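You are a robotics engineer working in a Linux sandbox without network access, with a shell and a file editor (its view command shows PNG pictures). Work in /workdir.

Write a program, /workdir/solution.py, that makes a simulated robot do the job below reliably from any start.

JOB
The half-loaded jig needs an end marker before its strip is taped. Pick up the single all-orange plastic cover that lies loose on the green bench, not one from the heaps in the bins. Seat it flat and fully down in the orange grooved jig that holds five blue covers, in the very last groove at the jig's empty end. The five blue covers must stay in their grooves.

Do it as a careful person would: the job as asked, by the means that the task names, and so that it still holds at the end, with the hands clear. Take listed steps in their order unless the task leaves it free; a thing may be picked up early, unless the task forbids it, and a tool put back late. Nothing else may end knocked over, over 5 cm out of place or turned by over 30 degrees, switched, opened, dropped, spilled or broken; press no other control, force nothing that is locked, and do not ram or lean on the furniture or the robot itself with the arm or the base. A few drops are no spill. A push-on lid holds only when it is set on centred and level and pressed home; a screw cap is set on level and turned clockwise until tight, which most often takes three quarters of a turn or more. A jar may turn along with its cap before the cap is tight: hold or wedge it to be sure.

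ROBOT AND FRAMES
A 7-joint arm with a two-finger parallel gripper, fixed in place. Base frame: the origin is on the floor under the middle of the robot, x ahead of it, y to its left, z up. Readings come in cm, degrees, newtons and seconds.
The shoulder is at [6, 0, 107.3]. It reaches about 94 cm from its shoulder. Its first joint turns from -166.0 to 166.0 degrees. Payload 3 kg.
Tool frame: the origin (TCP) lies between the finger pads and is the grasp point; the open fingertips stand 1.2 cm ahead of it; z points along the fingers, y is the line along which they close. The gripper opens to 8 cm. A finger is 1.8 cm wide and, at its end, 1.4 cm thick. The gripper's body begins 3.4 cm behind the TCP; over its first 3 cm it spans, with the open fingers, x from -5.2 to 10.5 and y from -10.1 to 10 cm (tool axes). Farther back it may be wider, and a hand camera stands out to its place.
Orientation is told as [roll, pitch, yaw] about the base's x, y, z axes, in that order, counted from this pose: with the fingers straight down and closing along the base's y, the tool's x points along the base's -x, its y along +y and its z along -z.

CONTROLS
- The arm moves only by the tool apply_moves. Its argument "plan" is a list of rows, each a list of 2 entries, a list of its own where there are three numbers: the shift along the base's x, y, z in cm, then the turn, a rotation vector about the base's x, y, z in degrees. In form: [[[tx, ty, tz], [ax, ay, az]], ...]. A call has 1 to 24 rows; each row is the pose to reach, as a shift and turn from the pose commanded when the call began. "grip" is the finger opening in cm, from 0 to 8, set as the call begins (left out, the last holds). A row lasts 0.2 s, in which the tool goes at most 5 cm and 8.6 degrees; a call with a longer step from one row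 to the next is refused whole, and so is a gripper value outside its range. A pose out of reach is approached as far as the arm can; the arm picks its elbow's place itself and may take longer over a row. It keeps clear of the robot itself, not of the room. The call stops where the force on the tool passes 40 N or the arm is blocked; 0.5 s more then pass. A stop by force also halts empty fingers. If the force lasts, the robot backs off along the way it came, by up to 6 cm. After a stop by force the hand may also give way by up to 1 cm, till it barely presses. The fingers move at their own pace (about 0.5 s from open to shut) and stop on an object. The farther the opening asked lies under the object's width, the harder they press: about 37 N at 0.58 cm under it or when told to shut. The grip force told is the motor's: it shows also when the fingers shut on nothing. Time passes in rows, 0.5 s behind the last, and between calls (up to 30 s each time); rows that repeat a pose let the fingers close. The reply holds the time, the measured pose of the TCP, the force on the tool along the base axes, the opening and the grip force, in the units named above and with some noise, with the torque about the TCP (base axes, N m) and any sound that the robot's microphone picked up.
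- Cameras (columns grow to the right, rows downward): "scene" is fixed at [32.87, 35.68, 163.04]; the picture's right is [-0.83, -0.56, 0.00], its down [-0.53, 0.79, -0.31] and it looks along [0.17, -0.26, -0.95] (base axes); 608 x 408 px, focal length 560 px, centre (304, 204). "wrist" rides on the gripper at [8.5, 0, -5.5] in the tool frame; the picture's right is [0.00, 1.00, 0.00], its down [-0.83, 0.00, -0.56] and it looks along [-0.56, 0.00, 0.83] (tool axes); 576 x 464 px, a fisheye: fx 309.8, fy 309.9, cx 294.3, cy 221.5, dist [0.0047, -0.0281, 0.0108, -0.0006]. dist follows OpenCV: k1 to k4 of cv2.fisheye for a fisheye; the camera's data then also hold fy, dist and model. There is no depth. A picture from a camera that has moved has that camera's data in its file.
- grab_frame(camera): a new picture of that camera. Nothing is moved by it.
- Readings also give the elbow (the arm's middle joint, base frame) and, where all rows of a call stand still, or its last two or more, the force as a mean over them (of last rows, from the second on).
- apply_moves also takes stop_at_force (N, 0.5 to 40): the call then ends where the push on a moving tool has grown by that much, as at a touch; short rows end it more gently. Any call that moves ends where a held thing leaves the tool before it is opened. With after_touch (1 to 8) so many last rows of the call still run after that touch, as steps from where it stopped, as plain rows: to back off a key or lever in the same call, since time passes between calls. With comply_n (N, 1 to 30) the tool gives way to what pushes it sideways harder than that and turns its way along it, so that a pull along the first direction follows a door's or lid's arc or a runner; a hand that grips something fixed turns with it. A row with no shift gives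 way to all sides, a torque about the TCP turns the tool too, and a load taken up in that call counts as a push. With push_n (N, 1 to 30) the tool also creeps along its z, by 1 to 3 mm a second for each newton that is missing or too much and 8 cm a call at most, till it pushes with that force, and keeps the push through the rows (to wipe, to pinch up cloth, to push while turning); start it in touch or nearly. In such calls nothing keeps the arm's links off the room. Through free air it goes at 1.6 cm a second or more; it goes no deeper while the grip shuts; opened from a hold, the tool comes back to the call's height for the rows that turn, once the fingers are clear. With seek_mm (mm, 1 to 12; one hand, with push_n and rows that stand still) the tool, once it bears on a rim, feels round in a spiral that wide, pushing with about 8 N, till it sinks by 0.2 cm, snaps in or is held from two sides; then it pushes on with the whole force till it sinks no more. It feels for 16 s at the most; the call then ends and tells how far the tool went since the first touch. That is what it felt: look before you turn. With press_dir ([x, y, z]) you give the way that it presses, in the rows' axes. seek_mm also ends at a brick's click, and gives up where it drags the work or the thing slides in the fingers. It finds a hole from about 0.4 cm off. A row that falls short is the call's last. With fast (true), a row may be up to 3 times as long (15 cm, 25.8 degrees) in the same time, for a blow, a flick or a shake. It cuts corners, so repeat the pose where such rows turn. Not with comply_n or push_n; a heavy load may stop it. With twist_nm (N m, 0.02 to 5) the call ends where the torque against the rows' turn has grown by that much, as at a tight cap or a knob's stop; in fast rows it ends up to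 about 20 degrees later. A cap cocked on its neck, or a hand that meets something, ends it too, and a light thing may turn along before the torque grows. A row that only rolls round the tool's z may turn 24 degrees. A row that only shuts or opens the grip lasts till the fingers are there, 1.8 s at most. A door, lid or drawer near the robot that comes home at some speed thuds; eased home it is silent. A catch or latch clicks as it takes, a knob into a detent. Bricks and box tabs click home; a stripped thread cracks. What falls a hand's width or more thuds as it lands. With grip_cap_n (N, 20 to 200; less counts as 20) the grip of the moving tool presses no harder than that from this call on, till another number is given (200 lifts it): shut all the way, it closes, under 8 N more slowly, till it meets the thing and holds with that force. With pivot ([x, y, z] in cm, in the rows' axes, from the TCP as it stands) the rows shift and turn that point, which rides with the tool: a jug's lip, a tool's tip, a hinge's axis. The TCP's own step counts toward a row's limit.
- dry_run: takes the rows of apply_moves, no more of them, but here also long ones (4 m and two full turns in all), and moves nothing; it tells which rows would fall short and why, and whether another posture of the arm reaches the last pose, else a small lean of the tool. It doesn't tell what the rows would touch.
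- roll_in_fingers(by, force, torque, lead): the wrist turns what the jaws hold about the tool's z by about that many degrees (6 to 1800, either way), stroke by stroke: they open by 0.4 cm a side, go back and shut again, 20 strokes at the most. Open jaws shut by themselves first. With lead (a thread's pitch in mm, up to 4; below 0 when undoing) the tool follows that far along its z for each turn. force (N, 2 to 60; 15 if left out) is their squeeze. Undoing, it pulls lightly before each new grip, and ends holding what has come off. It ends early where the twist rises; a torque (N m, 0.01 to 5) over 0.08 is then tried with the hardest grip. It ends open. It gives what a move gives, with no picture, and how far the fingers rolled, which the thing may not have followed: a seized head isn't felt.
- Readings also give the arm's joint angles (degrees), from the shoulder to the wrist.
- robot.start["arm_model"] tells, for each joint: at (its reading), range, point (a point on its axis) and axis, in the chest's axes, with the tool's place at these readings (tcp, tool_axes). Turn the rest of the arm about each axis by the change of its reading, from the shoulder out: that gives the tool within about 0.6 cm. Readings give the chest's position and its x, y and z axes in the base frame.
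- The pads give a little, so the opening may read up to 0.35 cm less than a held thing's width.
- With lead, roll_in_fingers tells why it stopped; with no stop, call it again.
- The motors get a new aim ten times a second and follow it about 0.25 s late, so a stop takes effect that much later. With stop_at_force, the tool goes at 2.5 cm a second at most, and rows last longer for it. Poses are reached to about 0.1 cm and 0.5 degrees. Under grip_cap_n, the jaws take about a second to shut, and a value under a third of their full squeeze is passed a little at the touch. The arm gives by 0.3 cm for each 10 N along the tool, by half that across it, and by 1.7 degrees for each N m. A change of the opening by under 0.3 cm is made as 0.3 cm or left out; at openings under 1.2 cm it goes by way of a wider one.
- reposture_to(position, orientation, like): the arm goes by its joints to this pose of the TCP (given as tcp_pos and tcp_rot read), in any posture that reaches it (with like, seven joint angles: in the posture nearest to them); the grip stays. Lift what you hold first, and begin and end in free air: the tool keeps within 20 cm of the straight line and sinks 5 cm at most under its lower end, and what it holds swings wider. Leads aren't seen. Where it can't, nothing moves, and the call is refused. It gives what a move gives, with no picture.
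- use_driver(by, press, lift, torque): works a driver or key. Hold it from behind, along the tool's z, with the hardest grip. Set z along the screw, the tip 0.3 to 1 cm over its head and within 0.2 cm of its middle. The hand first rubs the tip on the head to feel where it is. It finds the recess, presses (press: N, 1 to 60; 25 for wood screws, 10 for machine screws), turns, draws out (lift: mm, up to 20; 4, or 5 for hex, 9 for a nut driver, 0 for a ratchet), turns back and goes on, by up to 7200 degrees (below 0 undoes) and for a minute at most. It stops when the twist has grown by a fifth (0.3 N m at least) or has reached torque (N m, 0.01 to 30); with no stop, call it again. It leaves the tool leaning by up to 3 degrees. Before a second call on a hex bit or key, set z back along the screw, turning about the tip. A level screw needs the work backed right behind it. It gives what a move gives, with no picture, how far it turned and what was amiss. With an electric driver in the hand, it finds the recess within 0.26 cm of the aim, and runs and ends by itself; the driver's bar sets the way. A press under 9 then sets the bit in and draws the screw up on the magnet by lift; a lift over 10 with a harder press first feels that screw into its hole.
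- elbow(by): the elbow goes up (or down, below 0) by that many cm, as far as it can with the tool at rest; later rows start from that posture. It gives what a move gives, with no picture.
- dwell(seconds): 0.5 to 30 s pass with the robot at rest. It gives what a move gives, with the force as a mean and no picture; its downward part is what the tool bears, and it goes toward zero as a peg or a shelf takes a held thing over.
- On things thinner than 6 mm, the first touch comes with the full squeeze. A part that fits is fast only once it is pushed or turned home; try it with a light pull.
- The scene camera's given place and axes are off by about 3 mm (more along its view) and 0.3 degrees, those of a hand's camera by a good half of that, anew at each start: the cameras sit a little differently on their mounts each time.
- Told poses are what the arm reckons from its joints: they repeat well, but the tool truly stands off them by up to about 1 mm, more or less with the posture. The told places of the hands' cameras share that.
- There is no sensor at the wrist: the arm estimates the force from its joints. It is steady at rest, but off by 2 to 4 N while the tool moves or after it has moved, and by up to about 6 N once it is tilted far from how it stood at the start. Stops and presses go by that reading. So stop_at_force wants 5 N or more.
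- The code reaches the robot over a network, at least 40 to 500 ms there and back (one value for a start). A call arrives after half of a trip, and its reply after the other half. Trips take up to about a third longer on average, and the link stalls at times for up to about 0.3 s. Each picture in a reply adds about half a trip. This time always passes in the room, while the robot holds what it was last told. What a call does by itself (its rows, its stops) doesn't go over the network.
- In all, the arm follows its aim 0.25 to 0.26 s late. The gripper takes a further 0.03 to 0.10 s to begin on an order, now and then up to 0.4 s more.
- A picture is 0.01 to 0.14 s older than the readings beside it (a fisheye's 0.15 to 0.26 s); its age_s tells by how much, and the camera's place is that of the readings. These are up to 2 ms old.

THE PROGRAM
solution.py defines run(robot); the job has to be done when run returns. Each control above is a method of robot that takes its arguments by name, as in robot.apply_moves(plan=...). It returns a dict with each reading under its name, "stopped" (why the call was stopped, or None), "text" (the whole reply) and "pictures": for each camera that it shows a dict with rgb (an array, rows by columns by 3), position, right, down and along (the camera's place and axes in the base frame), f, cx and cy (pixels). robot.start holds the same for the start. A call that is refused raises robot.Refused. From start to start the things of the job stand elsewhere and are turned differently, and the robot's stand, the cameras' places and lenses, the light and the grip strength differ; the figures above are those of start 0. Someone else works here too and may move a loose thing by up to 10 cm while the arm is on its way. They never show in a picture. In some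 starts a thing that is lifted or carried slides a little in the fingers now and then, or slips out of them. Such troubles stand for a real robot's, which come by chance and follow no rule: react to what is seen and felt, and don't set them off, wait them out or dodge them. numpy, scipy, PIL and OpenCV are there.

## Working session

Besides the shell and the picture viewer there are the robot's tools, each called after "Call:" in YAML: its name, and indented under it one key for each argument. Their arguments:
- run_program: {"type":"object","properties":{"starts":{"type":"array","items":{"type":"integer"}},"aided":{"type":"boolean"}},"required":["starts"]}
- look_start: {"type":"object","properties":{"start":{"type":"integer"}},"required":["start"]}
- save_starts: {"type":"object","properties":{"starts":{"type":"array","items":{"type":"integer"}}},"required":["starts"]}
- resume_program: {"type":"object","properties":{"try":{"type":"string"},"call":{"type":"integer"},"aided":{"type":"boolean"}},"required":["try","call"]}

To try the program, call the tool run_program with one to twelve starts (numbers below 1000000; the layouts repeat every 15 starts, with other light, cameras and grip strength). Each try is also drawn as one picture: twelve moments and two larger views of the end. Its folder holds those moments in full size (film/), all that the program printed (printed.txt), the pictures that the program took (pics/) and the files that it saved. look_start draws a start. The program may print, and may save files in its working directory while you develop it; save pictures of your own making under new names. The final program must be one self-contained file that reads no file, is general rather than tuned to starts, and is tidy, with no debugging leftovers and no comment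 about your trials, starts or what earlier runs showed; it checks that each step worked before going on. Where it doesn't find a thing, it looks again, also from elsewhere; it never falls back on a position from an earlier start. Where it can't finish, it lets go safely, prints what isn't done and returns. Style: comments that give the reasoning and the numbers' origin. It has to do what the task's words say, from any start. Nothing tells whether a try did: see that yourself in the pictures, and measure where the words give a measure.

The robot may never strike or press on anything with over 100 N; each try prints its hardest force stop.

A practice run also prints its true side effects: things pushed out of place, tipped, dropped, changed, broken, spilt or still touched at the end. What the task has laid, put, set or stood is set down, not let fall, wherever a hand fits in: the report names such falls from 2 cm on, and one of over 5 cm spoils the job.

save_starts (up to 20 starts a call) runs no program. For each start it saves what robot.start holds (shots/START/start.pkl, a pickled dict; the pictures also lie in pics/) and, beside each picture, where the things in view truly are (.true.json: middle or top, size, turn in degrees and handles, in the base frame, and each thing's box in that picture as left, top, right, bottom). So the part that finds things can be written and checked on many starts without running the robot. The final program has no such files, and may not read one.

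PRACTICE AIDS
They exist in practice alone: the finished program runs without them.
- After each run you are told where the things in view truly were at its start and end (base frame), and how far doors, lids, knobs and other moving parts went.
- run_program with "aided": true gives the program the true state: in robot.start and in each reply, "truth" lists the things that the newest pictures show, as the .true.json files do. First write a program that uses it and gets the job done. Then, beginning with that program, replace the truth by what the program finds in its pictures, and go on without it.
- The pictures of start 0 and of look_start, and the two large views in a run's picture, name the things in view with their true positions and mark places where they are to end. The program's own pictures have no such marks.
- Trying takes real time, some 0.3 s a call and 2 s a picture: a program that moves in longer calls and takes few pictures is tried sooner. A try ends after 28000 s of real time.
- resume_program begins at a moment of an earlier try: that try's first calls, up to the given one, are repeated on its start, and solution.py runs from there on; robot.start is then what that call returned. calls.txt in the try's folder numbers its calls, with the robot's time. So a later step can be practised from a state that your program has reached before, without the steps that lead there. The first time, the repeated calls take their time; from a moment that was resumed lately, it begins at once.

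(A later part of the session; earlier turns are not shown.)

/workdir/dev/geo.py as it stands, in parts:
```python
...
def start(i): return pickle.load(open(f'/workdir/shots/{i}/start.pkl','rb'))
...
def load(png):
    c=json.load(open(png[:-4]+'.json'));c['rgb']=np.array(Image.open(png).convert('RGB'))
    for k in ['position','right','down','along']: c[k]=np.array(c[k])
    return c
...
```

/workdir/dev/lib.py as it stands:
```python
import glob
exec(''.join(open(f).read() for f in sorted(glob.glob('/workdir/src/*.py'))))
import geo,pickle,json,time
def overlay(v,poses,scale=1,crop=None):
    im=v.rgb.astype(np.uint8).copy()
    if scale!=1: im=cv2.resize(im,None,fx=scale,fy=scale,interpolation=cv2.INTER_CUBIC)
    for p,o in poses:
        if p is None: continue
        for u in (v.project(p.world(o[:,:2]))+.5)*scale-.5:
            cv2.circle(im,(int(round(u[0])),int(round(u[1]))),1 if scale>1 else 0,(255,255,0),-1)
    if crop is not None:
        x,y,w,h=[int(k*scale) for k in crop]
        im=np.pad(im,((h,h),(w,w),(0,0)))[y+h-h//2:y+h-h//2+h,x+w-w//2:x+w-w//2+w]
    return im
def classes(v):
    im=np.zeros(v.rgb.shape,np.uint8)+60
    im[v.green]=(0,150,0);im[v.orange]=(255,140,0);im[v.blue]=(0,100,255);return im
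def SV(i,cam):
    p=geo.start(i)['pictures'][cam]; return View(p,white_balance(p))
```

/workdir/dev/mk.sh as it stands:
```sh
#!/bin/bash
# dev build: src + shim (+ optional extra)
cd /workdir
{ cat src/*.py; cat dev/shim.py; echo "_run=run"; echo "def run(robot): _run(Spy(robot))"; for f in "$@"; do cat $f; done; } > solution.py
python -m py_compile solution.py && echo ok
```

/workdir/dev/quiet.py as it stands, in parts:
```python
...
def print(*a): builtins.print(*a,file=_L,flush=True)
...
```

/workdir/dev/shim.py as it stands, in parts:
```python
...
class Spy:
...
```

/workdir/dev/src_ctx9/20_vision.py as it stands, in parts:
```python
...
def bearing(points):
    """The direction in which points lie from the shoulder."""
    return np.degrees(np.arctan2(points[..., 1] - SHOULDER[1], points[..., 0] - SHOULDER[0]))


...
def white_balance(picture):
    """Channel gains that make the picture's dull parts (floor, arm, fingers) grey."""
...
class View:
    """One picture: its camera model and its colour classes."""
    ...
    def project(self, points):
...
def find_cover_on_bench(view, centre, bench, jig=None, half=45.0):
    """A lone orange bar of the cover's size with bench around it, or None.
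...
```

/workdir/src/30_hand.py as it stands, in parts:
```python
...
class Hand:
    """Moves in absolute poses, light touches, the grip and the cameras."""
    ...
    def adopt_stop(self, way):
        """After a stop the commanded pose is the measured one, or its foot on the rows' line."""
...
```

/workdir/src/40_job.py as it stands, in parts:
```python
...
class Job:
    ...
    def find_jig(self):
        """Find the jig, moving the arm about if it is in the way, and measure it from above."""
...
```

```bash
cd /workdir/dev; cat m1.py | head -30; cat > q1.py <<'E'
import pickle,json,sys,numpy as np,glob
src=''.join(open(f).read() for f in sorted(glob.glob('/workdir/src/*.py')));log=lambda *a:None;exec(src)
from multiprocessing import Pool
def one(i):
    r=pickle.load(open(f'/workdir/shots/{i}/start.pkl','rb'));T=json.load(open(f'/workdir/shots/{i}/pics/000_scene.true.json'))['things']
    p=r['pictures']['scene'];s=View(p,white_balance(p));c=s.position+s.axes[2]*(76-s.position[2])/s.axes[2][2]
    j=find_jig(s,c,76.);cv=find_cover_on_bench(s,c,76.)
    tj=next((t for t in T if 'number 2' in t['name']),None);tc=next((t for t in T if t['name'].startswith('filmless')),None)
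    f=lambda a,t:'-' if a is None else ('?' if t is None else '%.1f'%np.linalg.norm(a.xy-t['centre'][:2]))
    return '%d J%s z%.0f jig %s%s cover %s%s'%(i,[round(a) for a in r['joint angles']],r['tcp_pos'][2],f(j,tj),'' if tj else '(hid)',f(cv,tc),'' if tc else '(hid)')
with Pool(4) as P: print('\n'.join(P.map(one,range(60,121))))
E
python q1.py
```

```text
from lib import *
import re
def frames(run,tags):
    out=[]
    L=open(f'../runs/{run}/log.txt').read()
    for n,tag in re.findall(r'PIC (\d+) (\w+)',L):
        if tag in tags: out.append((int(n),tag))
    return out
def frame(run,n):
    r=pickle.load(open(f'../runs/{run}/f{n:03d}.pkl','rb'));i=int(run.split('start')[1])
    cam,p=list(r['pictures'].items())[0]
    T={t['name']:t for t in r.get('truth',[]) if t['name']!='plastic cover'}
    return View(p,white_balance(geo.start(i)['pictures'][cam])),T
if __name__=='__main__':
  ims=[]
  for run in ['014_start0','014_start2','014_start3','014_start8','014_start9','014_start13']:
    i=int(run.split('start')[1]);s=SV(i,'scene');w,T=frame(run,frames(run,['over'])[0][0])
    jig=find_jig(w,w.position[:2],76) or find_jig(s,s.position[:2],76)
    im=None
    for k,v in enumerate((s,w)):
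        top=TopView(v,jig.xy,83.5,30,.15)
        deep=v.blue&(v.g-v.r<0.55*(v.b-v.r))
        if im is None: im=np.zeros(top.xy.shape[:2]+(3,),np.uint8)
        im[...,2 if k else 0]=255*top.mask(deep)
        if k==0: im[...,1]=90*top.mask(v.green)
    J1=Pose(24.6,64.3,0,145.5)
    for p in jig.world(J1.local(np.array([[13.8,79.6],[32.5,76.3]]))):
        cv2.circle(im,tuple(np.rint((p[:2]-top.corner)/top.cell).astype(int).tolist()),3,(255,255,0),-1)
    body=np.vstack([lattice(-2.8,2.8,-10.1,10.1,1.4),lattice(-10.5,5.2,-1.6,1.6,1)])
    for p in Pose(*groove(jig).xy,0,jig.yaw).world(body):
60 J[4, -34, 0, 152, 0, 62, 5] z107 jig 0.3 cover 0.2
61 J[72, -7, 1, 126, 0, 62, 73] z108 jig 0.2 cover 0.2
62 J[38, -17, 2, 141, 1, 56, 39] z105 jig 0.5 cover 0.5
63 J[54, -45, 60, 144, 41, 69, 87] z104 jig ?(hid) cover 0.5
64 J[70, -10, 1, 134, 0, 56, 71] z105 jig ?(hid) cover 0.6
65 J[63, -23, 38, 147, 18, 53, 88] z101 jig 0.2 cover 0.2
66 J[58, -4, 53, 126, 4, 57, 109] z104 jig ?(hid) cover 0.7
67 J[49, -4, 0, 126, 0, 58, 50] z105 jig ?(hid) cover 1.1
68 J[43, -16, 0, 142, 0, 55, 43] z104 jig 0.3 cover 0.3
69 J[66, -20, 35, 140, 14, 57, 92] z104 jig 0.4 cover 0.5
70 J[68, -7, 0, 138, 0, 49, 68] z100 jig 0.4 cover 0.4
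71 J[60, -21, 43, 148, 19, 49, 88] z99 jig 0.2 cover 0.3
72 J[53, 1, 0, 129, 0, 50, 53] z100 jig 0.2 cover 0.3
73 J[51, -8, 57, 129, 8, 56, 103] z104 jig 0.4 cover 0.4
74 J[74, -11, 35, 126, 7, 63, 106] z109 jig ?(hid) cover 0.5
75 J[-11, -33, -1, 152, -1, 61, -12] z106 jig ?(hid) cover 0.8
76 J[50, -15, -4, 143, -2, 52, 47] z102 jig 0.9 cover 0.8
77 J[76, -3, 0, 125, 0, 58, 76] z105 jig 0.8 cover 0.8
78 J[67, -29, 1, 145, 0, 65, 67] z109 jig 0.5 cover 0.6
79 J[43, -8, 0, 137, 0, 52, 43] z102 jig 0.1 cover 0.2
80 J[60, -3, 2, 125, 0, 58, 61] z105 jig 0.2 cover 0.4
81 J[34, -20, 0, 139, 0, 61, 34] z108 jig ?(hid) cover 0.8
82 J[97, 4, 0, 127, 0, 50, 97] z99 jig 0.7 cover 0.9
83 J[60, -20, 31, 139, 12, 59, 83] z106 jig 0.5 cover 0.5
84 J[128, 8, -9, 113, 2, 58, 118] z104 jig ?(hid) cover 1.0
85 J[53, -14, 43, 133, 11, 58, 90] z105 jig 0.3 cover 0.2
86 J[41, -7, 0, 133, 0, 54, 41] z103 jig ?(hid) cover 0.5
87 J[65, -11, 45, 134, 9, 54, 104] z103 jig 0.3 cover 0.2
88 J[67, -19, 1, 138, 0, 61, 68] z108 jig 0.2 cover 0.3
89 J[61, -12, 1, 140, 0, 53, 62] z103 jig 0.7 cover 0.6
90 J[-5, -22, -17, 142, -7, 59, -16] z106 jig ?(hid) cover 0.6
91 J[54, -43, 54, 138, 35, 75, 88] z109 jig ?(hid) cover 0.3
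92 J[42, -8, 0, 139, 0, 49, 42] z100 jig 0.3 cover 0.3
93 J[77, -22, 5, 154, 2, 48, 80] z100 jig 0.8 cover 0.9
94 J[13, -32, 1, 148, 0, 64, 14] z108 jig 1.1 cover 1.0
95 J[75, -31, 2, 155, 1, 56, 76] z104 jig 0.4 cover 0.4
96 J[60, -16, 46, 143, 15, 49, 95] z99 jig 0.3 cover 0.2
97 J[69, -7, 0, 139, 0, 48, 69] z99 jig 0.2 cover 0.3
98 J[57, -7, 0, 140, 0, 47, 58] z99 jig 1.3 cover 1.4
99 J[126, 6, -14, 115, 2, 58, 111] z104 jig 0.7 cover 0.6
100 J[65, -26, 24, 142, 12, 63, 82] z108 jig 0.3 cover 0.4
101 J[57, -25, 1, 155, 0, 50, 57] z100 jig 0.6 cover 0.7
102 J[37, -16, 0, 144, 0, 52, 37] z102 jig ?(hid) cover 0.5
103 J[54, -16, 48, 132, 13, 59, 94] z106 jig 0.5 cover 0.5
104 J[61, -30, 38, 146, 21, 60, 85] z105 jig 0.5 cover 0.6
105 J[47, -9, 0, 138, 0, 52, 47] z102 jig 0.6 cover 0.6
106 J[54, -4, 0, 124, 0, 59, 54] z106 jig 0.5 cover 0.4
107 J[35, -14, 0, 143, 0, 51, 36] z101 jig 0.6 cover 0.5
108 J[35, -18, 2, 141, 1, 57, 36] z105 jig ?(hid) cover 0.1
109 J[76, -30, 0, 147, 0, 64, 76] z108 jig ?(hid) cover 0.4
110 J[67, -26, 24, 150, 12, 54, 82] z102 jig 0.8 cover 0.9
111 J[84, -4, 32, 130, 3, 54, 114] z103 jig ?(hid) cover 0.5
112 J[59, -3, 0, 124, 0, 58, 59] z106 jig 0.3 cover 0.2
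113 J[53, -11, 40, 132, 8, 56, 88] z104 jig 0.6 cover 0.5
114 J[48, -14, 48, 136, 13, 54, 87] z103 jig 0.2 cover 0.2
115 J[79, -11, 33, 130, 7, 60, 108] z107 jig ?(hid) cover 0.7
116 J[60, -25, 1, 148, 1, 57, 61] z104 jig 0.7 cover 0.6
117 J[57, -3, 0, 124, 0, 58, 58] z106 jig 0.8 cover 0.7
118 J[46, 0, 1, 131, 0, 49, 46] z99 jig ?(hid) cover 0.8
119 J[42, -15, 0, 144, 0, 52, 42] z102 jig 0.3 cover 0.2
120 J[0, -14, -1, 143, 0, 50, 0] z101 jig 0.5 cover 0.7
```

Call:
run_program:
  starts: [63,54,91,84,99,66,73,90]
  aided: true

```text
start 63: the program ran to its end; ended at 133 s after 174 calls; force stops 0; side effects: none; picture: runs/055_start63/film.png
truly, at the start (base frame, cm): filmless cover middle [28.3, 61.0, 76.2], turned -160.0 degrees; tenth groove of jig 2 top [9.1, 63.1, 77.3], turned 55.0 degrees; batch ticket pad middle [-22.0, 61.0, 76.4], turned -3.0 degrees
truly, at the end (base frame, cm): filmless cover middle [28.3, 61.0, 76.2], turned -160.0 degrees; tenth groove of jig 2 top [9.1, 63.1, 77.3], turned 55.0 degrees; batch ticket pad middle [-22.0, 61.0, 76.4], turned -3.0 degrees; plastic cover middle [15.3, 59.1, 77.6], turned 55.0 degrees; plastic cover middle [16.3, 58.0, 77.6], turned 55.0 degrees; grooved jig number 2 middle [14.6, 59.3, 76.8], turned 55.0 degrees; plastic cover middle [17.7, 57.3, 77.6], turned 55.0 degrees; plastic cover middle [18.9, 56.5, 77.6], turned 55.0 degrees; plastic cover middle [20.1, 55.7, 77.6], turned 55.0 degrees; batch ticket pad middle [-21.0, 73.0, 76.4], turned 4.0 degrees; plastic cover middle [10.8, 76.6, 81.9], turned -176.0 degrees; plastic cover middle [8.9, 79.0, 82.4], turned 31.0 degrees; plastic cover middle [16.7, 75.6, 82.2], turned -173.0 degrees; plastic cover middle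 [16.3, 76.5, 82.6], turned 137.0 degrees
Not done: the orange cover is not seated in the last groove

start 54: the program ran to its end; ended at 98 s after 174 calls; force stops 0; side effects: none; picture: runs/055_start54/film.png
truly, at the start (base frame, cm): filmless cover middle [33.2, 57.5, 76.2], turned 100.0 degrees; tenth groove of jig 2 top [9.1, 58.1, 77.3], turned 55.0 degrees; batch ticket pad middle [-22.0, 56.0, 76.4], turned -3.0 degrees
truly, at the end (base frame, cm): filmless cover middle [33.2, 57.5, 76.2], turned 100.0 degrees; tenth groove of jig 2 top [9.1, 58.1, 77.3], turned 55.0 degrees; batch ticket pad middle [-22.0, 56.0, 76.4], turned -3.0 degrees; plastic cover middle [15.3, 54.1, 77.6], turned 55.0 degrees; grooved jig number 2 middle [14.6, 54.3, 76.8], turned 55.0 degrees; plastic cover middle [16.3, 53.0, 77.6], turned 55.0 degrees; plastic cover middle [17.7, 52.3, 77.6], turned 55.0 degrees; plastic cover middle [18.9, 51.5, 77.6], turned 55.0 degrees; plastic cover middle [20.1, 50.7, 77.6], turned 55.0 degrees; batch ticket pad middle [-21.0, 68.0, 76.4], turned 4.0 degrees; plastic cover middle [10.8, 71.6, 81.9], turned -176.0 degrees; plastic cover middle [8.9, 74.0, 82.4], turned 31.0 degrees; plastic cover middle [8.4, 75.3, 81.9], turned 124.0 degrees; plastic cover middle [16.7, 70.6, 82.2], turned -173.0 degrees; plastic cover middle [16.3, 71.5, 82.6], turned 137.0 degrees; plastic cover middle [18.1, 72.4, 84.2], turned 8.0 degrees
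Not done: the orange cover is not seated in the last groove

start 91: the program ran to its end; ended at 122 s after 174 calls; force stops 0; side effects: none; picture: runs/055_start91/film.png
truly, at the start (base frame, cm): filmless cover middle [41.1, 65.8, 76.2], turned 140.0 degrees; tenth groove of jig 2 top [19.1, 68.1, 77.3], turned 55.0 degrees; batch ticket pad middle [-12.0, 66.0, 76.4], turned -3.0 degrees
truly, at the end (base frame, cm): filmless cover middle [41.1, 65.8, 76.2], turned 140.0 degrees; tenth groove of jig 2 top [19.1, 68.1, 77.3], turned 55.0 degrees; batch ticket pad middle [-12.0, 66.0, 76.4], turned -3.0 degrees; batch ticket pad middle [-11.0, 78.0, 76.4], turned 4.0 degrees
Not done: the orange cover is not seated in the last groove

start 84: the program ran to its end; ended at 70 s after 47 calls; force stops 0; side effects: none; picture: runs/055_start84/film.png
truly, at the start (base frame, cm): filmless cover middle [33.2, 57.5, 76.2], turned 100.0 degrees; tenth groove of jig 2 top [9.1, 58.1, 77.3], turned 55.0 degrees; batch ticket pad middle [-22.0, 56.0, 76.4], turned -3.0 degrees; batch ticket pad middle [-21.0, 68.0, 76.4], turned 4.0 degrees; rubber stamp middle [-13.0, 82.0, 79.9], turned 0.0 degrees; ink pad middle [-27.0, 85.0, 76.8], turned 0.0 degrees; plastic cover middle [8.9, 74.0, 82.4], turned 31.0 degrees; plastic cover middle [10.8, 71.6, 81.9], turned -176.0 degrees; plastic cover middle [8.4, 75.3, 81.9], turned 124.0 degrees
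truly, at the end (base frame, cm): filmless cover middle [9.0, 58.1, 77.6], turned 56.0 degrees; tenth groove of jig 2 top [9.1, 58.1, 77.3], turned 55.0 degrees; plastic cover middle [15.3, 54.1, 77.6], turned 55.0 degrees; plastic cover middle [18.1, 72.4, 84.2], turned 8.0 degrees; plastic cover middle [16.7, 70.6, 82.2], turned -173.0 degrees; plastic cover middle [16.3, 53.0, 77.6], turned 55.0 degrees; plastic cover middle [16.3, 71.5, 82.6], turned 137.0 degrees; plastic cover middle [10.8, 71.6, 81.9], turned -176.0 degrees; plastic cover middle [17.7, 52.3, 77.6], turned 55.0 degrees; grooved jig number 2 middle [14.5, 54.4, 76.8], turned 55.0 degrees; plastic cover middle [16.8, 73.4, 83.7], turned -95.0 degrees; plastic cover middle [17.4, 72.9, 83.2], turned -66.0 degrees; plastic cover middle [18.9, 51.5, 77.6], turned 55.0 degrees; plastic cover middle [20.1, 50.7, 77.6], turned 55.0 degrees; plastic cover middle [19.3, 71.9, 81.9], turned -96.0 degrees; plastic cover middle [8.9, 74.0, 82.4], turned 31.0 degrees
Done: the orange cover is seated in the last groove, the five blue ones are in theirs.

start 99: the program ran to its end; ended at 96 s after 68 calls; force stops 0; side effects: none; picture: runs/055_start99/film.png
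truly, at the start (base frame, cm): filmless cover middle [33.2, 57.5, 76.2], turned 100.0 degrees; tenth groove of jig 2 top [9.1, 58.1, 77.3], turned 55.0 degrees; batch ticket pad middle [-22.0, 56.0, 76.4], turned -3.0 degrees; batch ticket pad middle [-21.0, 68.0, 76.4], turned 4.0 degrees; rubber stamp middle [-13.0, 82.0, 79.9], turned 0.0 degrees; plastic cover middle [8.9, 74.0, 82.4], turned 31.0 degrees; plastic cover middle [10.8, 71.6, 81.9], turned -176.0 degrees; plastic cover middle [8.4, 75.3, 81.9], turned 124.0 degrees; plastic cover middle [15.3, 54.1, 77.6], turned 55.0 degrees; grooved jig number 2 middle [14.6, 54.3, 76.8], turned 55.0 degrees; plastic cover middle [16.3, 53.0, 77.6], turned 55.0 degrees; ink pad middle [-27.0, 85.0, 76.8], turned 0.0 degrees; plastic cover middle [17.7, 52.3, 77.6], turned 55.0 degrees; plastic cover middle [11.4, 77.4, 81.9], turned -19.0 degrees; plastic cover middle [16.3, 71.5, 82.6], turned 137.0 degrees; plastic cover middle [16.7, 70.6, 82.2], turned -173.0 degrees
truly, at the end (base frame, cm): filmless cover middle [9.2, 58.3, 77.6], turned 56.0 degrees; tenth groove of jig 2 top [9.1, 58.1, 77.3], turned 55.0 degrees; plastic cover middle [18.1, 72.4, 84.2], turned 8.0 degrees; plastic cover middle [15.3, 54.1, 77.6], turned 55.0 degrees; plastic cover middle [16.7, 70.6, 82.2], turned -173.0 degrees; plastic cover middle [16.3, 71.5, 82.6], turned 137.0 degrees; plastic cover middle [16.3, 53.0, 77.6], turned 55.0 degrees; plastic cover middle [10.8, 71.6, 81.9], turned -176.0 degrees; plastic cover middle [17.7, 52.3, 77.6], turned 55.0 degrees; plastic cover middle [16.8, 73.4, 83.7], turned -95.0 degrees; grooved jig number 2 middle [14.6, 54.4, 76.8], turned 55.0 degrees; plastic cover middle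 [17.4, 72.9, 83.2], turned -66.0 degrees; plastic cover middle [18.9, 51.5, 77.6], turned 55.0 degrees; plastic cover middle [20.1, 50.7, 77.6], turned 55.0 degrees; plastic cover middle [19.3, 71.9, 81.9], turned -96.0 degrees; plastic cover middle [8.9, 74.0, 82.4], turned 31.0 degrees
Done: the orange cover is seated in the last groove, the five blue ones are in theirs.

start 66: the program ran to its end; ended at 72 s after 48 calls; force stops 0; side effects: none; picture: runs/055_start66/film.png
truly, at the start (base frame, cm): filmless cover middle [41.0, 63.2, 76.2], turned 170.0 degrees; tenth groove of jig 2 top [14.1, 68.1, 77.3], turned 55.0 degrees; batch ticket pad middle [-17.0, 66.0, 76.4], turned -3.0 degrees; batch ticket pad middle [-16.0, 78.0, 76.4], turned 4.0 degrees
truly, at the end (base frame, cm): filmless cover middle [14.1, 68.2, 77.6], turned -125.0 degrees; tenth groove of jig 2 top [14.1, 68.1, 77.3], turned 55.0 degrees; plastic cover middle [20.3, 64.1, 77.6], turned 55.0 degrees; plastic cover middle [21.3, 63.0, 77.6], turned 55.0 degrees; plastic cover middle [23.1, 82.4, 84.2], turned 8.0 degrees; plastic cover middle [21.7, 80.6, 82.2], turned -173.0 degrees; plastic cover middle [22.7, 62.3, 77.6], turned 55.0 degrees; plastic cover middle [21.3, 81.5, 82.6], turned 137.0 degrees; grooved jig number 2 middle [19.6, 64.4, 76.8], turned 55.0 degrees; plastic cover middle [15.8, 81.6, 81.9], turned -176.0 degrees; plastic cover middle [23.9, 61.5, 77.6], turned 55.0 degrees; plastic cover middle [21.8, 83.4, 83.7], turned -95.0 degrees; plastic cover middle [22.4, 82.9, 83.2], turned -66.0 degrees; plastic cover middle [25.1, 60.7, 77.6], turned 55.0 degrees; plastic cover middle [24.3, 81.9, 81.9], turned -96.0 degrees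; plastic cover middle [13.9, 84.0, 82.4], turned 31.0 degrees
Done: the orange cover is seated in the last groove, the five blue ones are in theirs.

start 73: the program ran to its end; ended at 77 s after 49 calls; force stops 0; side effects: none; picture: runs/055_start73/film.png
truly, at the start (base frame, cm): filmless cover middle [28.9, 63.0, 76.2], turned 105.0 degrees; tenth groove of jig 2 top [9.1, 68.1, 77.3], turned 55.0 degrees; batch ticket pad middle [-22.0, 66.0, 76.4], turned -3.0 degrees; plastic cover middle [15.3, 64.1, 77.6], turned 55.0 degrees; grooved jig number 2 middle [14.6, 64.3, 76.8], turned 55.0 degrees; plastic cover middle [16.3, 63.0, 77.6], turned 55.0 degrees; plastic cover middle [17.7, 62.3, 77.6], turned 55.0 degrees; plastic cover middle [18.9, 61.5, 77.6], turned 55.0 degrees; batch ticket pad middle [-21.0, 78.0, 76.4], turned 4.0 degrees; plastic cover middle [20.1, 60.7, 77.6], turned 55.0 degrees
truly, at the end (base frame, cm): filmless cover middle [9.1, 68.2, 77.6], turned 56.0 degrees; tenth groove of jig 2 top [9.1, 68.1, 77.3], turned 55.0 degrees; plastic cover middle [15.3, 64.1, 77.6], turned 55.0 degrees; plastic cover middle [18.1, 82.4, 84.2], turned 8.0 degrees; plastic cover middle [16.3, 63.0, 77.6], turned 55.0 degrees; plastic cover middle [16.7, 80.6, 82.2], turned -173.0 degrees; plastic cover middle [16.3, 81.5, 82.6], turned 137.0 degrees; plastic cover middle [17.7, 62.3, 77.6], turned 55.0 degrees; grooved jig number 2 middle [14.6, 64.4, 76.8], turned 55.0 degrees; plastic cover middle [10.8, 81.6, 81.9], turned -176.0 degrees; plastic cover middle [16.8, 83.4, 83.7], turned -95.0 degrees; plastic cover middle [18.9, 61.5, 77.6], turned 55.0 degrees; plastic cover middle [17.4, 82.9, 83.2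], turned -66.0 degrees; plastic cover middle [20.1, 60.7, 77.6], turned 55.0 degrees; plastic cover middle [19.3, 81.9, 81.9], turned -96.0 degrees; plastic cover middle [15.7, 83.8, 82.4], turned 148.0 degrees
Done: the orange cover is seated in the last groove, the five blue ones are in theirs.

start 90: the program ran to its end; ended at 71 s after 47 calls; force stops 0; side effects: none; picture: runs/055_start90/film.png
truly, at the start (base frame, cm): filmless cover middle [64.4, 15.5, 76.2], turned 19.0 degrees; tenth groove of jig 2 top [47.5, 34.7, 77.3], turned 11.0 degrees; plastic cover middle [77.7, -12.2, 76.2], turned -59.0 degrees
truly, at the end (base frame, cm): filmless cover middle [47.5, 34.7, 77.6], turned 10.0 degrees; tenth groove of jig 2 top [47.5, 34.7, 77.3], turned 11.0 degrees; plastic cover middle [49.1, 27.5, 77.6], turned 11.0 degrees; plastic cover middle [49.0, 26.0, 77.6], turned 11.0 degrees; plastic cover middle [64.0, 38.4, 84.2], turned -37.0 degrees; plastic cover middle [61.7, 38.2, 82.2], turned 142.0 degrees; plastic cover middle [49.5, 24.5, 77.6], turned 11.0 degrees; plastic cover middle [62.1, 39.0, 82.6], turned 92.0 degrees; grooved jig number 2 middle [48.7, 28.2, 76.8], turned 11.0 degrees; plastic cover middle [58.3, 43.0, 81.9], turned 139.0 degrees; plastic cover middle [49.8, 23.1, 77.6], turned 11.0 degrees; plastic cover middle [63.8, 40.0, 83.7], turned -140.0 degrees; plastic cover middle [63.8, 39.3, 83.2], turned -111.0 degrees; plastic cover middle [50.0, 21.6, 77.6], turned 11.0 degrees; plastic cover middle [64.5, 37.2, 81.9], turned -141.0 degrees; plastic cover middle [63.3, 41.1, 82.4], turned 103.0 degrees
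Done: the orange cover is seated in the last groove, the five blue ones are in theirs.
```

```bash
cd /workdir; for s in 63 54 91 66 73; do echo == $s; grep -v look runs/055_start$s/log.txt | sed 's/ F .* J / J /' | cut -c1-170 | head -9; done; head -8 runs/055_start63/calls.txt
```

```text
== 63
  [2] t=2 [-14.28, 35.42, 102.17] [0.0, 0.0, 0.0] J [54, -44, 62, 145, 42, 66, 87] {'grip': 8.0}  []
   REPOSTURE [53.7, -44.4, 61.7, 145.3, 42.2, 66.5, 86.8]
  [3] t=5 [-7.69, 41.7, 102.26] [0.1, 0.2, 36.5] J [17, -83, 69, 136, 70, 99, 21] {}  []
   jig Pose(x=np.float64(14.604382405805543), y=np.float64(59.42961205192933), z=np.float64(77.32223088031947), yaw=np.float64(145.32662648697138), slope=np.float64(2.195
  [6] t=7 [-7.69, 41.7, 101.88] [-0.3, -0.1, 36.4] J [17, -83, 70, 136, 70, 99, 21] {'grip': 8.0}  []
   REPOSTURE [16.8, -83.1, 69.5, 136.2, 70.0, 98.8, 21.3]
  [7] t=9 [-5.92, 42.57, 101.9] [0.0, -0.1, 41.7] J [9, -95, 67, 135, 77, 110, 11] {}  []
ATTEMPT Pose(x=np.float64(28.23290746464543), y=np.float64(61.02417235859219), z=np.float64(76.10223088031947), yaw=np.float64(-159.03970057442484), slope=0.0) on_jig Fal
  [10] t=12 [-5.9, 42.56, 101.89] [-0.1, -0.2, 41.6] J [9, -95, 67, 135, 77, 110, 11] {'grip': 7.6}  []
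== 54
  [2] t=2 [-15.67, 33.98, 102.21] [0.0, -0.1, 0.0] J [60, -42, 59, 146, 40, 65, 92] {'grip': 8.0}  []
   REPOSTURE [59.9, -42.2, 59.1, 146.4, 39.5, 64.8, 91.6]
  [3] t=5 [-7.21, 40.59, 102.2] [-0.1, -0.2, 43.9] J [19, -81, 69, 138, 68, 97, 14] {}  []
   jig Pose(x=np.float64(15.178523452260151), y=np.float64(54.24262973027844), z=np.float64(77.58006648099877), yaw=np.float64(145.71089727098652), slope=np.float64(-5.48
  [6] t=6 [-7.2, 40.59, 102.19] [0.3, 0.0, 43.8] J [18, -83, 68, 138, 69, 98, 13] {'grip': 8.0}  []
   REPOSTURE [18.5, -82.9, 68.4, 138.5, 69.2, 98.5, 13.4]
  [7] t=7 [-7.05, 40.63, 102.2] [0.3, 0.0, 43.8] J [18, -83, 68, 138, 69, 98, 13] {}  []
ATTEMPT Pose(x=np.float64(33.64341827279803), y=np.float64(57.13633172725484), z=np.float64(76.36006648099877), yaw=np.float64(98.49621909183011), slope=0.0) on_jig False
  [10] t=10 [-7.05, 40.63, 102.2] [0.3, 0.0, 43.8] J [18, -83, 68, 138, 69, 98, 13] {'grip': 7.6}  []
== 91
  [2] t=2 [-13.36, 37.04, 102.2] [0.0, 0.0, 0.0] J [47, -46, 65, 143, 45, 68, 83] {'grip': 8.0}  []
   REPOSTURE [47.3, -46.2, 64.8, 143.3, 44.7, 68.2, 82.9]
  [3] t=5 [-8.0, 41.56, 102.19] [-0.2, 0.0, 22.2] J [18, -80, 70, 136, 68, 96, 37] {}  []
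   jig Pose(x=np.float64(24.808548862271362), y=np.float64(64.9207819597747), z=np.float64(77.69262674466368), yaw=np.float64(145.5792601785422), slope=np.float64(-6.5405
  [6] t=7 [-7.93, 41.51, 102.27] [0.2, 0.2, 22.1] J [18, -80, 69, 137, 68, 96, 37] {'grip': 8.0}  []
   REPOSTURE [18.5, -79.8, 69.4, 136.6, 68.3, 96.3, 36.7]
  [7] t=8 [-5.9, 42.54, 102.24] [0.2, 0.0, 27.6] J [8, -97, 66, 135, 78, 112, 24] {}  []
ATTEMPT Pose(x=np.float64(41.40030785043282), y=np.float64(66.24591047797958), z=np.float64(76.47262674466369), yaw=np.float64(142.15039431183337), slope=0.0) on_jig Fals
  [10] t=11 [-5.88, 42.54, 102.23] [0.2, 0.0, 27.4] J [8, -97, 66, 135, 78, 112, 24] {'grip': 7.6}  []
== 66
  [2] t=2 [-13.29, 48.57, 102.23] [0.0, 0.0, 0.0] J [58, -2, 53, 127, 2, 54, 110] {'grip': 8.0}  []
   REPOSTURE [58.2, -1.8, 53.2, 127.4, 1.8, 53.7, 110.4]
  [3] t=6 [17.49, 65.46, 102.24] [0.1, 0.1, 145.4] J [78, 23, 3, 95, -1, 63, -64] {'position': [17.46354641036991, 65.43010912409656, 102.2], 'orientation': [0.0, 0.0, np
   jig Pose(x=np.float64(19.731417812336375), y=np.float64(64.23628818251375), z=np.float64(77.76140275101326), yaw=np.float64(145.54833501157472), slope=np.float64(1.002
  [6] t=9 [41.34, 62.56, 102.27] [-0.2, -0.2, 145.9] J [62, 33, -2, 78, 1, 68, -86] {'grip': 8.0}  []
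ATTEMPT Pose(x=np.float64(41.234358608351286), y=np.float64(63.028300597617054), z=np.float64(76.54140275101327), yaw=np.float64(169.71899002025842), slope=0.0) on_jig Fa
  [9] t=12 [41.22, 62.93, 88.29] [-0.3, 0.0, 80.0] J [70, 43, -12, 84, 10, 54, -24] {'grip': 7.6}  []
   cover Pose(x=np.float64(40.90597855275029), y=np.float64(63.05865752171903), z=np.float64(76.55020233221555), yaw=np.float64(169.76112469586226), slope=np.float64(6.99
  [11] t=13 [40.93, 63.05, 88.31] [-0.3, 0.0, 80.1] J [71, 43, -12, 84, 10, 54, -24] {}  []
== 73
  [2] t=2 [-10.61, 48.09, 102.24] [0.0, 0.0, 0.0] J [50, -6, 58, 130, 7, 54, 104] {'grip': 8.0}  []
   REPOSTURE [50.3, -6.4, 57.9, 130.1, 6.8, 53.5, 104.1]
  [3] t=6 [12.13, 66.5, 102.21] [0.0, -0.1, 145.7] J [82, 23, 3, 94, -1, 63, -60] {'position': [12.123039237881091, 66.4369685590572, 102.2], 'orientation': [0.0, 0.0, np
   jig Pose(x=np.float64(14.970455636880462), y=np.float64(64.36463815274162), z=np.float64(77.61112030923395), yaw=np.float64(145.22351560897644), slope=np.float64(-2.45
  [6] t=9 [28.95, 63.34, 102.21] [0.0, -0.1, 145.2] J [70, 24, 0, 92, 0, 63, -75] {'grip': 8.0}  []
ATTEMPT Pose(x=np.float64(29.29383224510303), y=np.float64(63.03382799520914), z=np.float64(76.39112030923395), yaw=np.float64(104.33638274095937), slope=0.0) on_jig Fals
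  [9] t=12 [29.29, 62.97, 88.14] [0.3, 0.1, -165.8] J [64, 34, 7, 98, -5, 48, -121] {'grip': 7.6}  []
   cover Pose(x=np.float64(29.160903984624785), y=np.float64(63.19506117895947), z=np.float64(76.40853360045205), yaw=np.float64(104.68742793751925), slope=np.float64(-4.
  [11] t=13 [29.09, 63.12, 88.22] [0.2, 0.1, -165.4] J [64, 34, 7, 98, -6, 48, -121] {}  []
1 0.2 s grab_frame
2 1.8 s apply_moves
3 5.2 s apply_moves
4 5.5 s grab_frame
5 5.9 s grab_frame
6 7.3 s apply_moves
7 9.1 s apply_moves
8 9.4 s grab_frame
```

```bash
cd /workdir; cat > dev/e16.py <<'E'
def run(robot):
    R=Spy(robot);H=Hand(R);s=robot.start
    print(s['text'][:600])
    def rp(p,yaw,like=None):
        try:
            k=dict(position=list(map(float,p)),orientation=[0,0,yaw])
            if like is not None: k['like']=like
            r=R.reposture_to(**k);H.state=r;H.adopt_stop(np.zeros(3));print('OK',p,yaw,like,r['tcp_pos'],r['joint angles'],r['stopped']);return True
        except robot.Refused as e: print('REF',p,yaw,like,e);return False
    def dr(p,yaw):
        try: print('DRY',p,yaw,robot.dry_run(plan=[[(np.array(p)-H.position).tolist(),[0,0,yaw-H.yaw]]])['text'])
        except robot.Refused as e: print('DRYREF',e)
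    dr([12,61,102.2],145);dr([12,61,102.2],0);dr(H.position,90);dr([-20,50,102],0);dr([-20,50,102],90)
    if rp([12,61,102.2],145,[84,0,0,125,0,55,-61]): return
    b=float(bearing(H.position))
    if rp(H.position,45,[b,-25,0,145,0,58,b-45]): 
        rp([12,61,102.2],145,[84,0,0,125,0,55,-61]);return
    if rp([12,61,102.2],145): return
E
bash dev/mk.sh dev/e16.py
```

```text
ok
```

Call:
run_program:
  starts: [63]
  aided: true

```text
start 63: the program ran to its end; ended at 2 s after 8 calls; force stops 0; side effects: none; picture: runs/056_start63/film.png
truly, at the start (base frame, cm): filmless cover middle [28.3, 61.0, 76.2], turned -160.0 degrees; tenth groove of jig 2 top [9.1, 63.1, 77.3], turned 55.0 degrees; batch ticket pad middle [-22.0, 61.0, 76.4], turned -3.0 degrees
truly, at the end (base frame, cm): filmless cover middle [28.3, 61.0, 76.2], turned -160.0 degrees; tenth groove of jig 2 top [9.1, 63.1, 77.3], turned 55.0 degrees; batch ticket pad middle [-22.0, 61.0, 76.4], turned -3.0 degrees
clock: 0.0
tcp_pos: [-14.27, 35.39, 103.96]
tcp_rot: [0.0, 0.0, 0.1]
contact_force: [0.0, 0.0, 0.0]
moment: [0.0, 0.0, 0.0]
width: 8.02
gripper_force: 0.1
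joint angles: [54.3, -45.4, 59.5, 143.9, 41.0, 69.2, 87.1]
elbow: [-11.19, -11.7, 132.5]
chest position: [0.01, 0.0, 107.28]
chest axes: [[1.0, 0.0, 0.0], [0.0, 1.0, 0.0], [0.0, 0.0, 1.0]]
DRY [12, 61, 102.2] 145 would fall short: row 1 (row 1: the arm would meet the robot's body; short by 27.2 cm and 107.0 degrees; another posture of the arm reaches the last pose)
DRY [12, 61, 102.2] 0 would fall short: row 1 (row 1: the arm would meet the robot's body; short by 26.0 cm and 0.0 degrees; another posture of the arm reaches the last pose)
DRY [-14.27  35.39 103.96] 90 every row is in reach
DRY [-20, 50, 102] 0 every row is in reach
DRY [-20, 50, 102] 90 every row is in reach
REF [12, 61, 102.2] 145 [84, 0, 0, 125, 0, 55, -61] it found no way there; nothing moved
REF [-14.27  35.39 103.96] 45 [119.80238441695404, -25, 0, 145, 0, 58, 74.80238441695404] it found no way there; nothing moved
REF [12, 61, 102.2] 145 None it found no way there; nothing moved
```

```bash
cd /workdir; python - <<'E'
import pickle,cv2,numpy as np
ims=[]
for i in (63,54,91,84,66,104):
    r=pickle.load(open(f'shots/{i}/start.pkl','rb'));p=r['pictures']['scene'];print(i,np.round(p['position'],1),r['tcp_pos'],r['elbow'])
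    ims.append(cv2.resize(np.array(p['rgb'])[...,2::-1].astype(np.uint8),(608,408)))
cv2.imwrite('dev/o.png',np.vstack([np.hstack(ims[:3]),np.hstack(ims[3:])]))
for i in range(0,121,1):
    r=pickle.load(open(f'shots/{i}/start.pkl','rb'));p=r['pictures']['scene']
    if i<16 or abs(r['joint angles'][2])>25: print(i,np.round(p['position'],0),np.round(r['tcp_pos']),np.round(r['elbow']),end=' | ')
E
```

```text
63 [ 15.6  61.3 168. ] [-14.27, 35.39, 103.96] [-11.19, -11.7, 132.5]
54 [ 20.2  74.6 165.5] [-15.75, 33.95, 108.45] [-8.92, -13.39, 133.11]
91 [ 31.1  69.8 172.3] [-13.37, 37.07, 109.35] [-10.01, -10.71, 133.7]
84 [ 20.6  45.2 172.4] [-22.38, 51.32, 103.57] [-0.8, 10.9, 137.31]
66 [ 21.9  71.8 170.8] [-13.24, 48.59, 104.39] [1.81, 5.7, 139.22]
104 [ 40.9  66.5 162.5] [-1.97, 39.55, 104.69] [-3.3, -6.41, 137.99]
0 [ 33.  36. 163.] [ 44.   9. 103.] [  0.  -1. 139.] | 1 [ 31.  78. 162.] [19. 51. 99.] [  8.   9. 138.] | 2 [ 28.  59. 166.] [  0.  44. 107.] [ -1.  -3. 139.] | 3 [ 24.  58. 163.] [ 13.  42. 108.] [  5.  -4. 140.] | 4 [ 30.  28. 160.] [ 39.  21. 106.] [ -0.  -4. 139.] | 5 [ 24.  44. 169.] [ -8.  40. 100.] [  2.  -2. 140.] | 6 [ 11.  44. 173.] [ 42.  18. 109.] [ -0.  -3. 139.] | 7 [ 18.  43. 163.] [ 35.  37. 105.] [  7.   1. 140.] | 8 [ 12.  45. 162.] [ 39.  40. 105.] [ 10.   5. 139.] | 9 [ 32.  49. 164.] [  6.  52. 104.] [  6.   7. 139.] | 10 [ 34.  58. 164.] [ 34.  44. 105.] [ 10.   6. 139.] | 11 [ 35.  66. 161.] [ -3.  44. 102.] [ -2.  -1. 139.] | 12 [ 40.  56. 161.] [ 18.  34. 109.] [  2. -10. 138.] | 13 [  5.  71. 160.] [  9.  49. 102.] [  6.   5. 140.] | 14 [ 22.  47. 163.] [ 22.  48. 102.] [  8.   6. 139.] | 15 [ 48.  52. 167.] [ 19.  43. 100.] [  6.   2. 140.] | 27 [ 27.  31. 161.] [  3.  43. 105.] [ -1.  -3. 139.] | 43 [ 14.  27. 162.] [-12.  47. 108.]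 [  2.   3. 140.] | 53 [ 28.  61. 166.] [ -3.  38. 109.] [ -1.  -9. 138.] | 54 [ 20.  75. 166.] [-16.  34. 108.] [ -9. -13. 133.] | 59 [ 30.  51. 166.] [ 1. 47. 99.] [ -1.   4. 139.] | 63 [ 16.  61. 168.] [-14.  35. 104.] [-11. -12. 132.] | 65 [ 42.  68. 164.] [ -2.  41. 101.] [ -1.  -3. 139.] | 66 [ 22.  72. 171.] [-13.  49. 104.] [  2.   6. 139.] | 69 [ 15.  63. 165.] [ -4.  43. 104.] [ -0.  -2. 139.] | 71 [  3.  39. 163.] [-3. 41. 99.] [ -2.  -2. 139.] | 73 [ 27.  73. 163.] [-11.  48. 104.] [  1.   4. 139.] | 74 [ 25.  45. 170.] [-12.  47. 109.] [  2.   2. 140.] | 83 [ 41.  50. 161.] [  4.  44. 106.] [  0.  -1. 139.] | 85 [  6.  41. 164.] [ -1.  48. 105.] [  1.   2. 139.] | 87 [ 39.  56. 165.] [-12.  45. 103.] [  1.   2. 139.] | 91 [ 31.  70. 172.] [-13.  37. 109.] [-10. -11. 134.] | 96 [ 30.  70. 168.] [-6. 43. 99.] [ -1.   0. 139.] | 103 [ 20.  28. 160.] [ -6.  47. 106.] [ -1.   1. 139.] | 104 [ 41.  67. 162.] [ -2.  40. 105.] [ -3.  -6. 138.] | 111 [ 24.  79. 170.] [-16.  46. 103.] [  2.   5. 139.] | 113 [ 30.  66. 162.] [  3.  49. 104.] [  2.   3. 139.] | 114 [ 24.  48. 165.] [  0.  47. 103.] [ -0.   2. 139.] | 115 [ 28.  74. 167.] [-13.  45. 107.] [  2.   2. 140.] | 
```

View /workdir/dev/o.png

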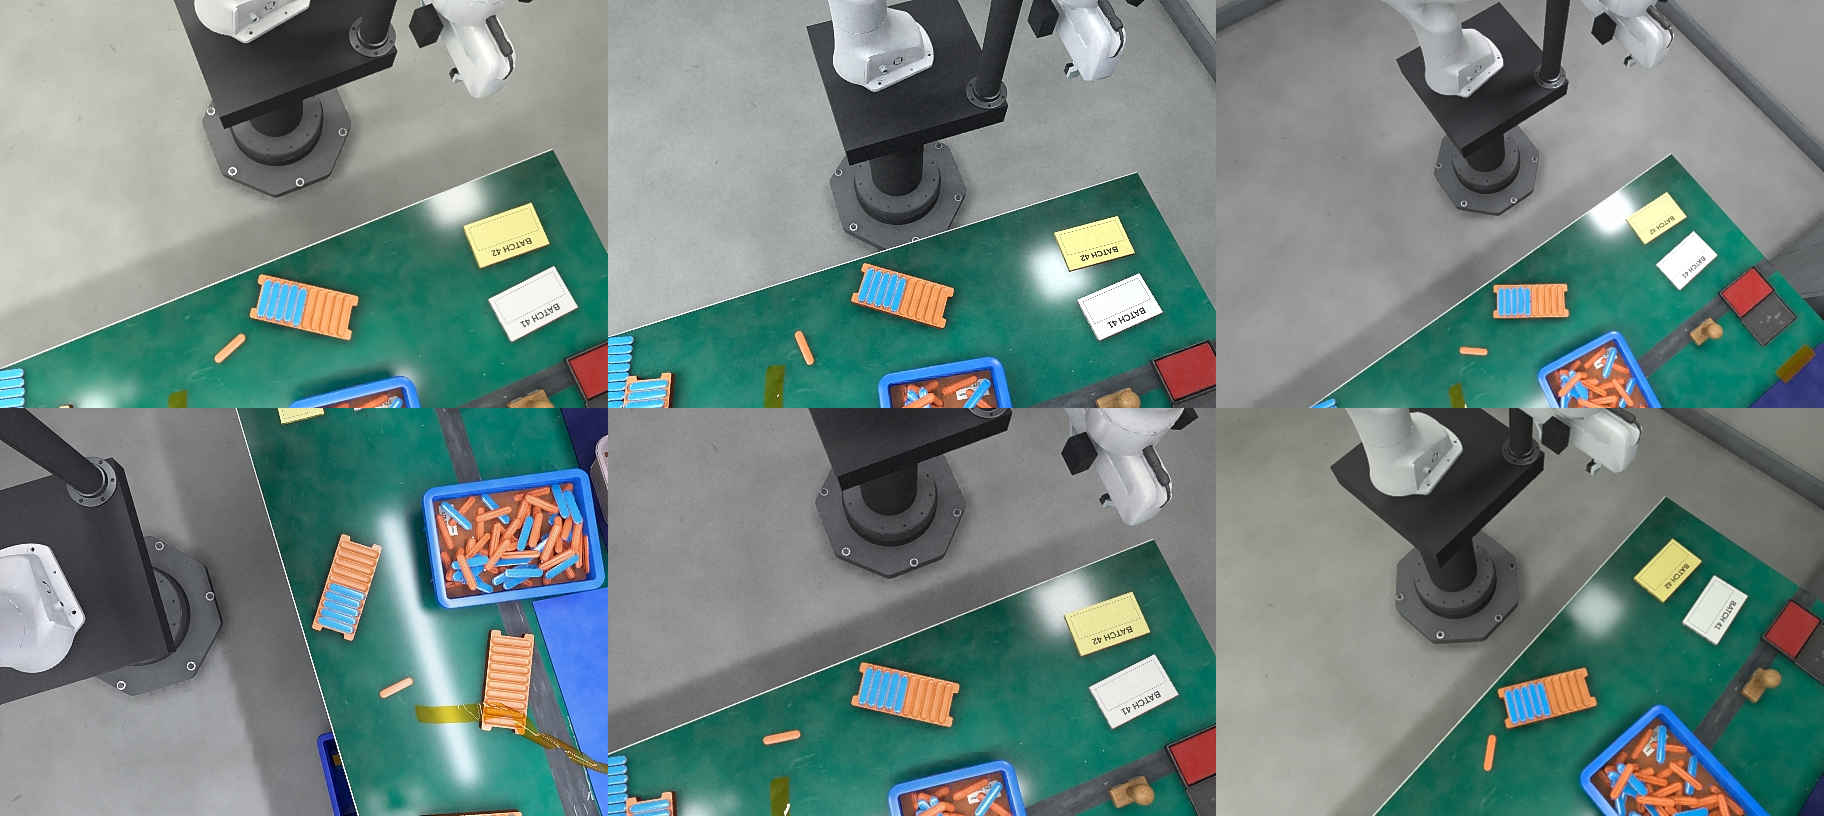

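```bash
cd /workdir; python - <<'E'
import pickle,cv2,numpy as np
def ray(i,u,v):
    p=pickle.load(open(f'shots/{i}/start.pkl','rb'))['pictures']['scene'];h,w=np.array(p['rgb']).shape[:2];u*=w/608;v*=h/408
    d=np.array(p['right'])*(u-p['cx'])/p['f']+np.array(p['down'])*(v-p['cy'])/p['f']+np.array(p['along']);return np.array(p['position']),d
for i,u,v in ((63,372,38),(54,987-608,93),(91,1552-1216,77),(84,92,480-408),(104,1521-1216,452-408)):
    o,d=ray(i,u,v);print(i,[np.round(o+d*(z-o[2])/d[2],1) for z in (74,75)])
E
cd dev; python - <<'E'
import pickle,cv2,numpy as np
ims=[]
for i in (63,54,91,84,66,104):
    r=pickle.load(open(f'../shots/{i}/start.pkl','rb'));p=r['pictures']['wrist']
    ims.append(cv2.resize(np.array(p['rgb'])[...,2::-1].astype(np.uint8),(480,386)))
for i in (0,4,6,14,27,103):
    r=pickle.load(open(f'../shots/{i}/start.pkl','rb'));p=r['pictures']['scene']
    ims.append(cv2.resize(np.array(p['rgb'])[...,2::-1].astype(np.uint8),(480,386)))
cv2.imwrite('o.png',np.vstack([np.hstack(ims[i:i+3]) for i in range(0,12,3)][2:]))
E
```

```text
63 [array([-16.7,  16.7,  74. ]), array([-16.4,  17.2,  75. ])]
54 [array([-15.6,  17.3,  74. ]), array([-15.2,  17.9,  75. ])]
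91 [array([-16.7,  17.8,  74. ]), array([-16.2,  18.3,  75. ])]
84 [array([-17.9,  17.4,  74. ]), array([-17.6,  17.7,  75. ])]
104 [array([-15.9,  16.7,  74. ]), array([-15.3,  17.3,  75. ])]
```

View /workdir/dev/o.png

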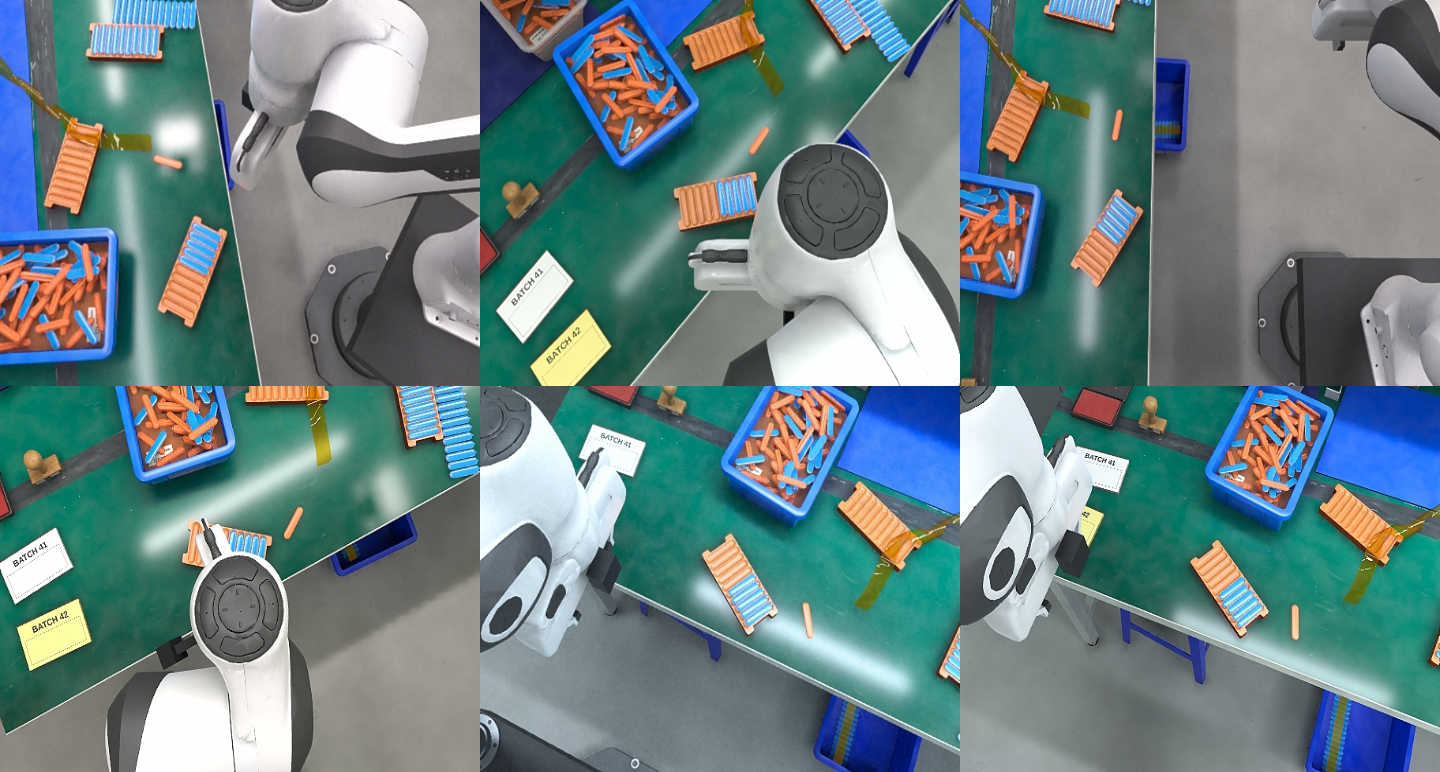

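```bash
cd /workdir/dev; cat > q2.py <<'E'
import pickle,json,sys,numpy as np,glob
src=''.join(open(f).read() for f in sorted(glob.glob('/workdir/src/*.py')));log=lambda *a:None;exec(src)
zs=np.arange(74,170,5.);P=np.column_stack([zs*0-16.5,zs*0+17.3,zs]);res=[]
for i in range(121):
    r=pickle.load(open(f'/workdir/shots/{i}/start.pkl','rb'))
    for cam,p in r['pictures'].items():
        v=View(p,np.ones(3,np.float32));q=v.project(P);h,w=v.r.shape;ok=(q[:,0]>0)&(q[:,0]<w)&(q[:,1]>0)&(q[:,1]<h)&((P-v.position)@v.axes[2]>0)
        if ok.any(): res.append((zs[ok].max(),i,cam,q[ok],zs[ok],v))
res.sort(key=lambda t:-t[0]);print([(t[0],t[1],t[2]) for t in res[:12]])
ims=[]
for z,i,cam,q,zz,v in res[:6]:
    im=v.rgb[...,::-1].astype(np.uint8).copy()
    for a,b in zip(q,zz): cv2.putText(im,'%d'%b,tuple(a.astype(int).tolist()),0,.35,(0,255,255),1)
    ims.append(cv2.resize(im,(608,408)))
cv2.imwrite('o.png',np.vstack([np.hstack(ims[:3]),np.hstack(ims[3:])]))
E
python q2.py
```

```text
[(np.float64(114.0), 117, 'scene'), (np.float64(109.0), 55, 'scene'), (np.float64(104.0), 54, 'wrist'), (np.float64(104.0), 84, 'scene'), (np.float64(99.0), 54, 'scene'), (np.float64(99.0), 69, 'scene'), (np.float64(99.0), 91, 'scene'), (np.float64(99.0), 91, 'wrist'), (np.float64(99.0), 99, 'scene'), (np.float64(94.0), 17, 'scene'), (np.float64(94.0), 25, 'scene'), (np.float64(94.0), 25, 'wrist')]
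```

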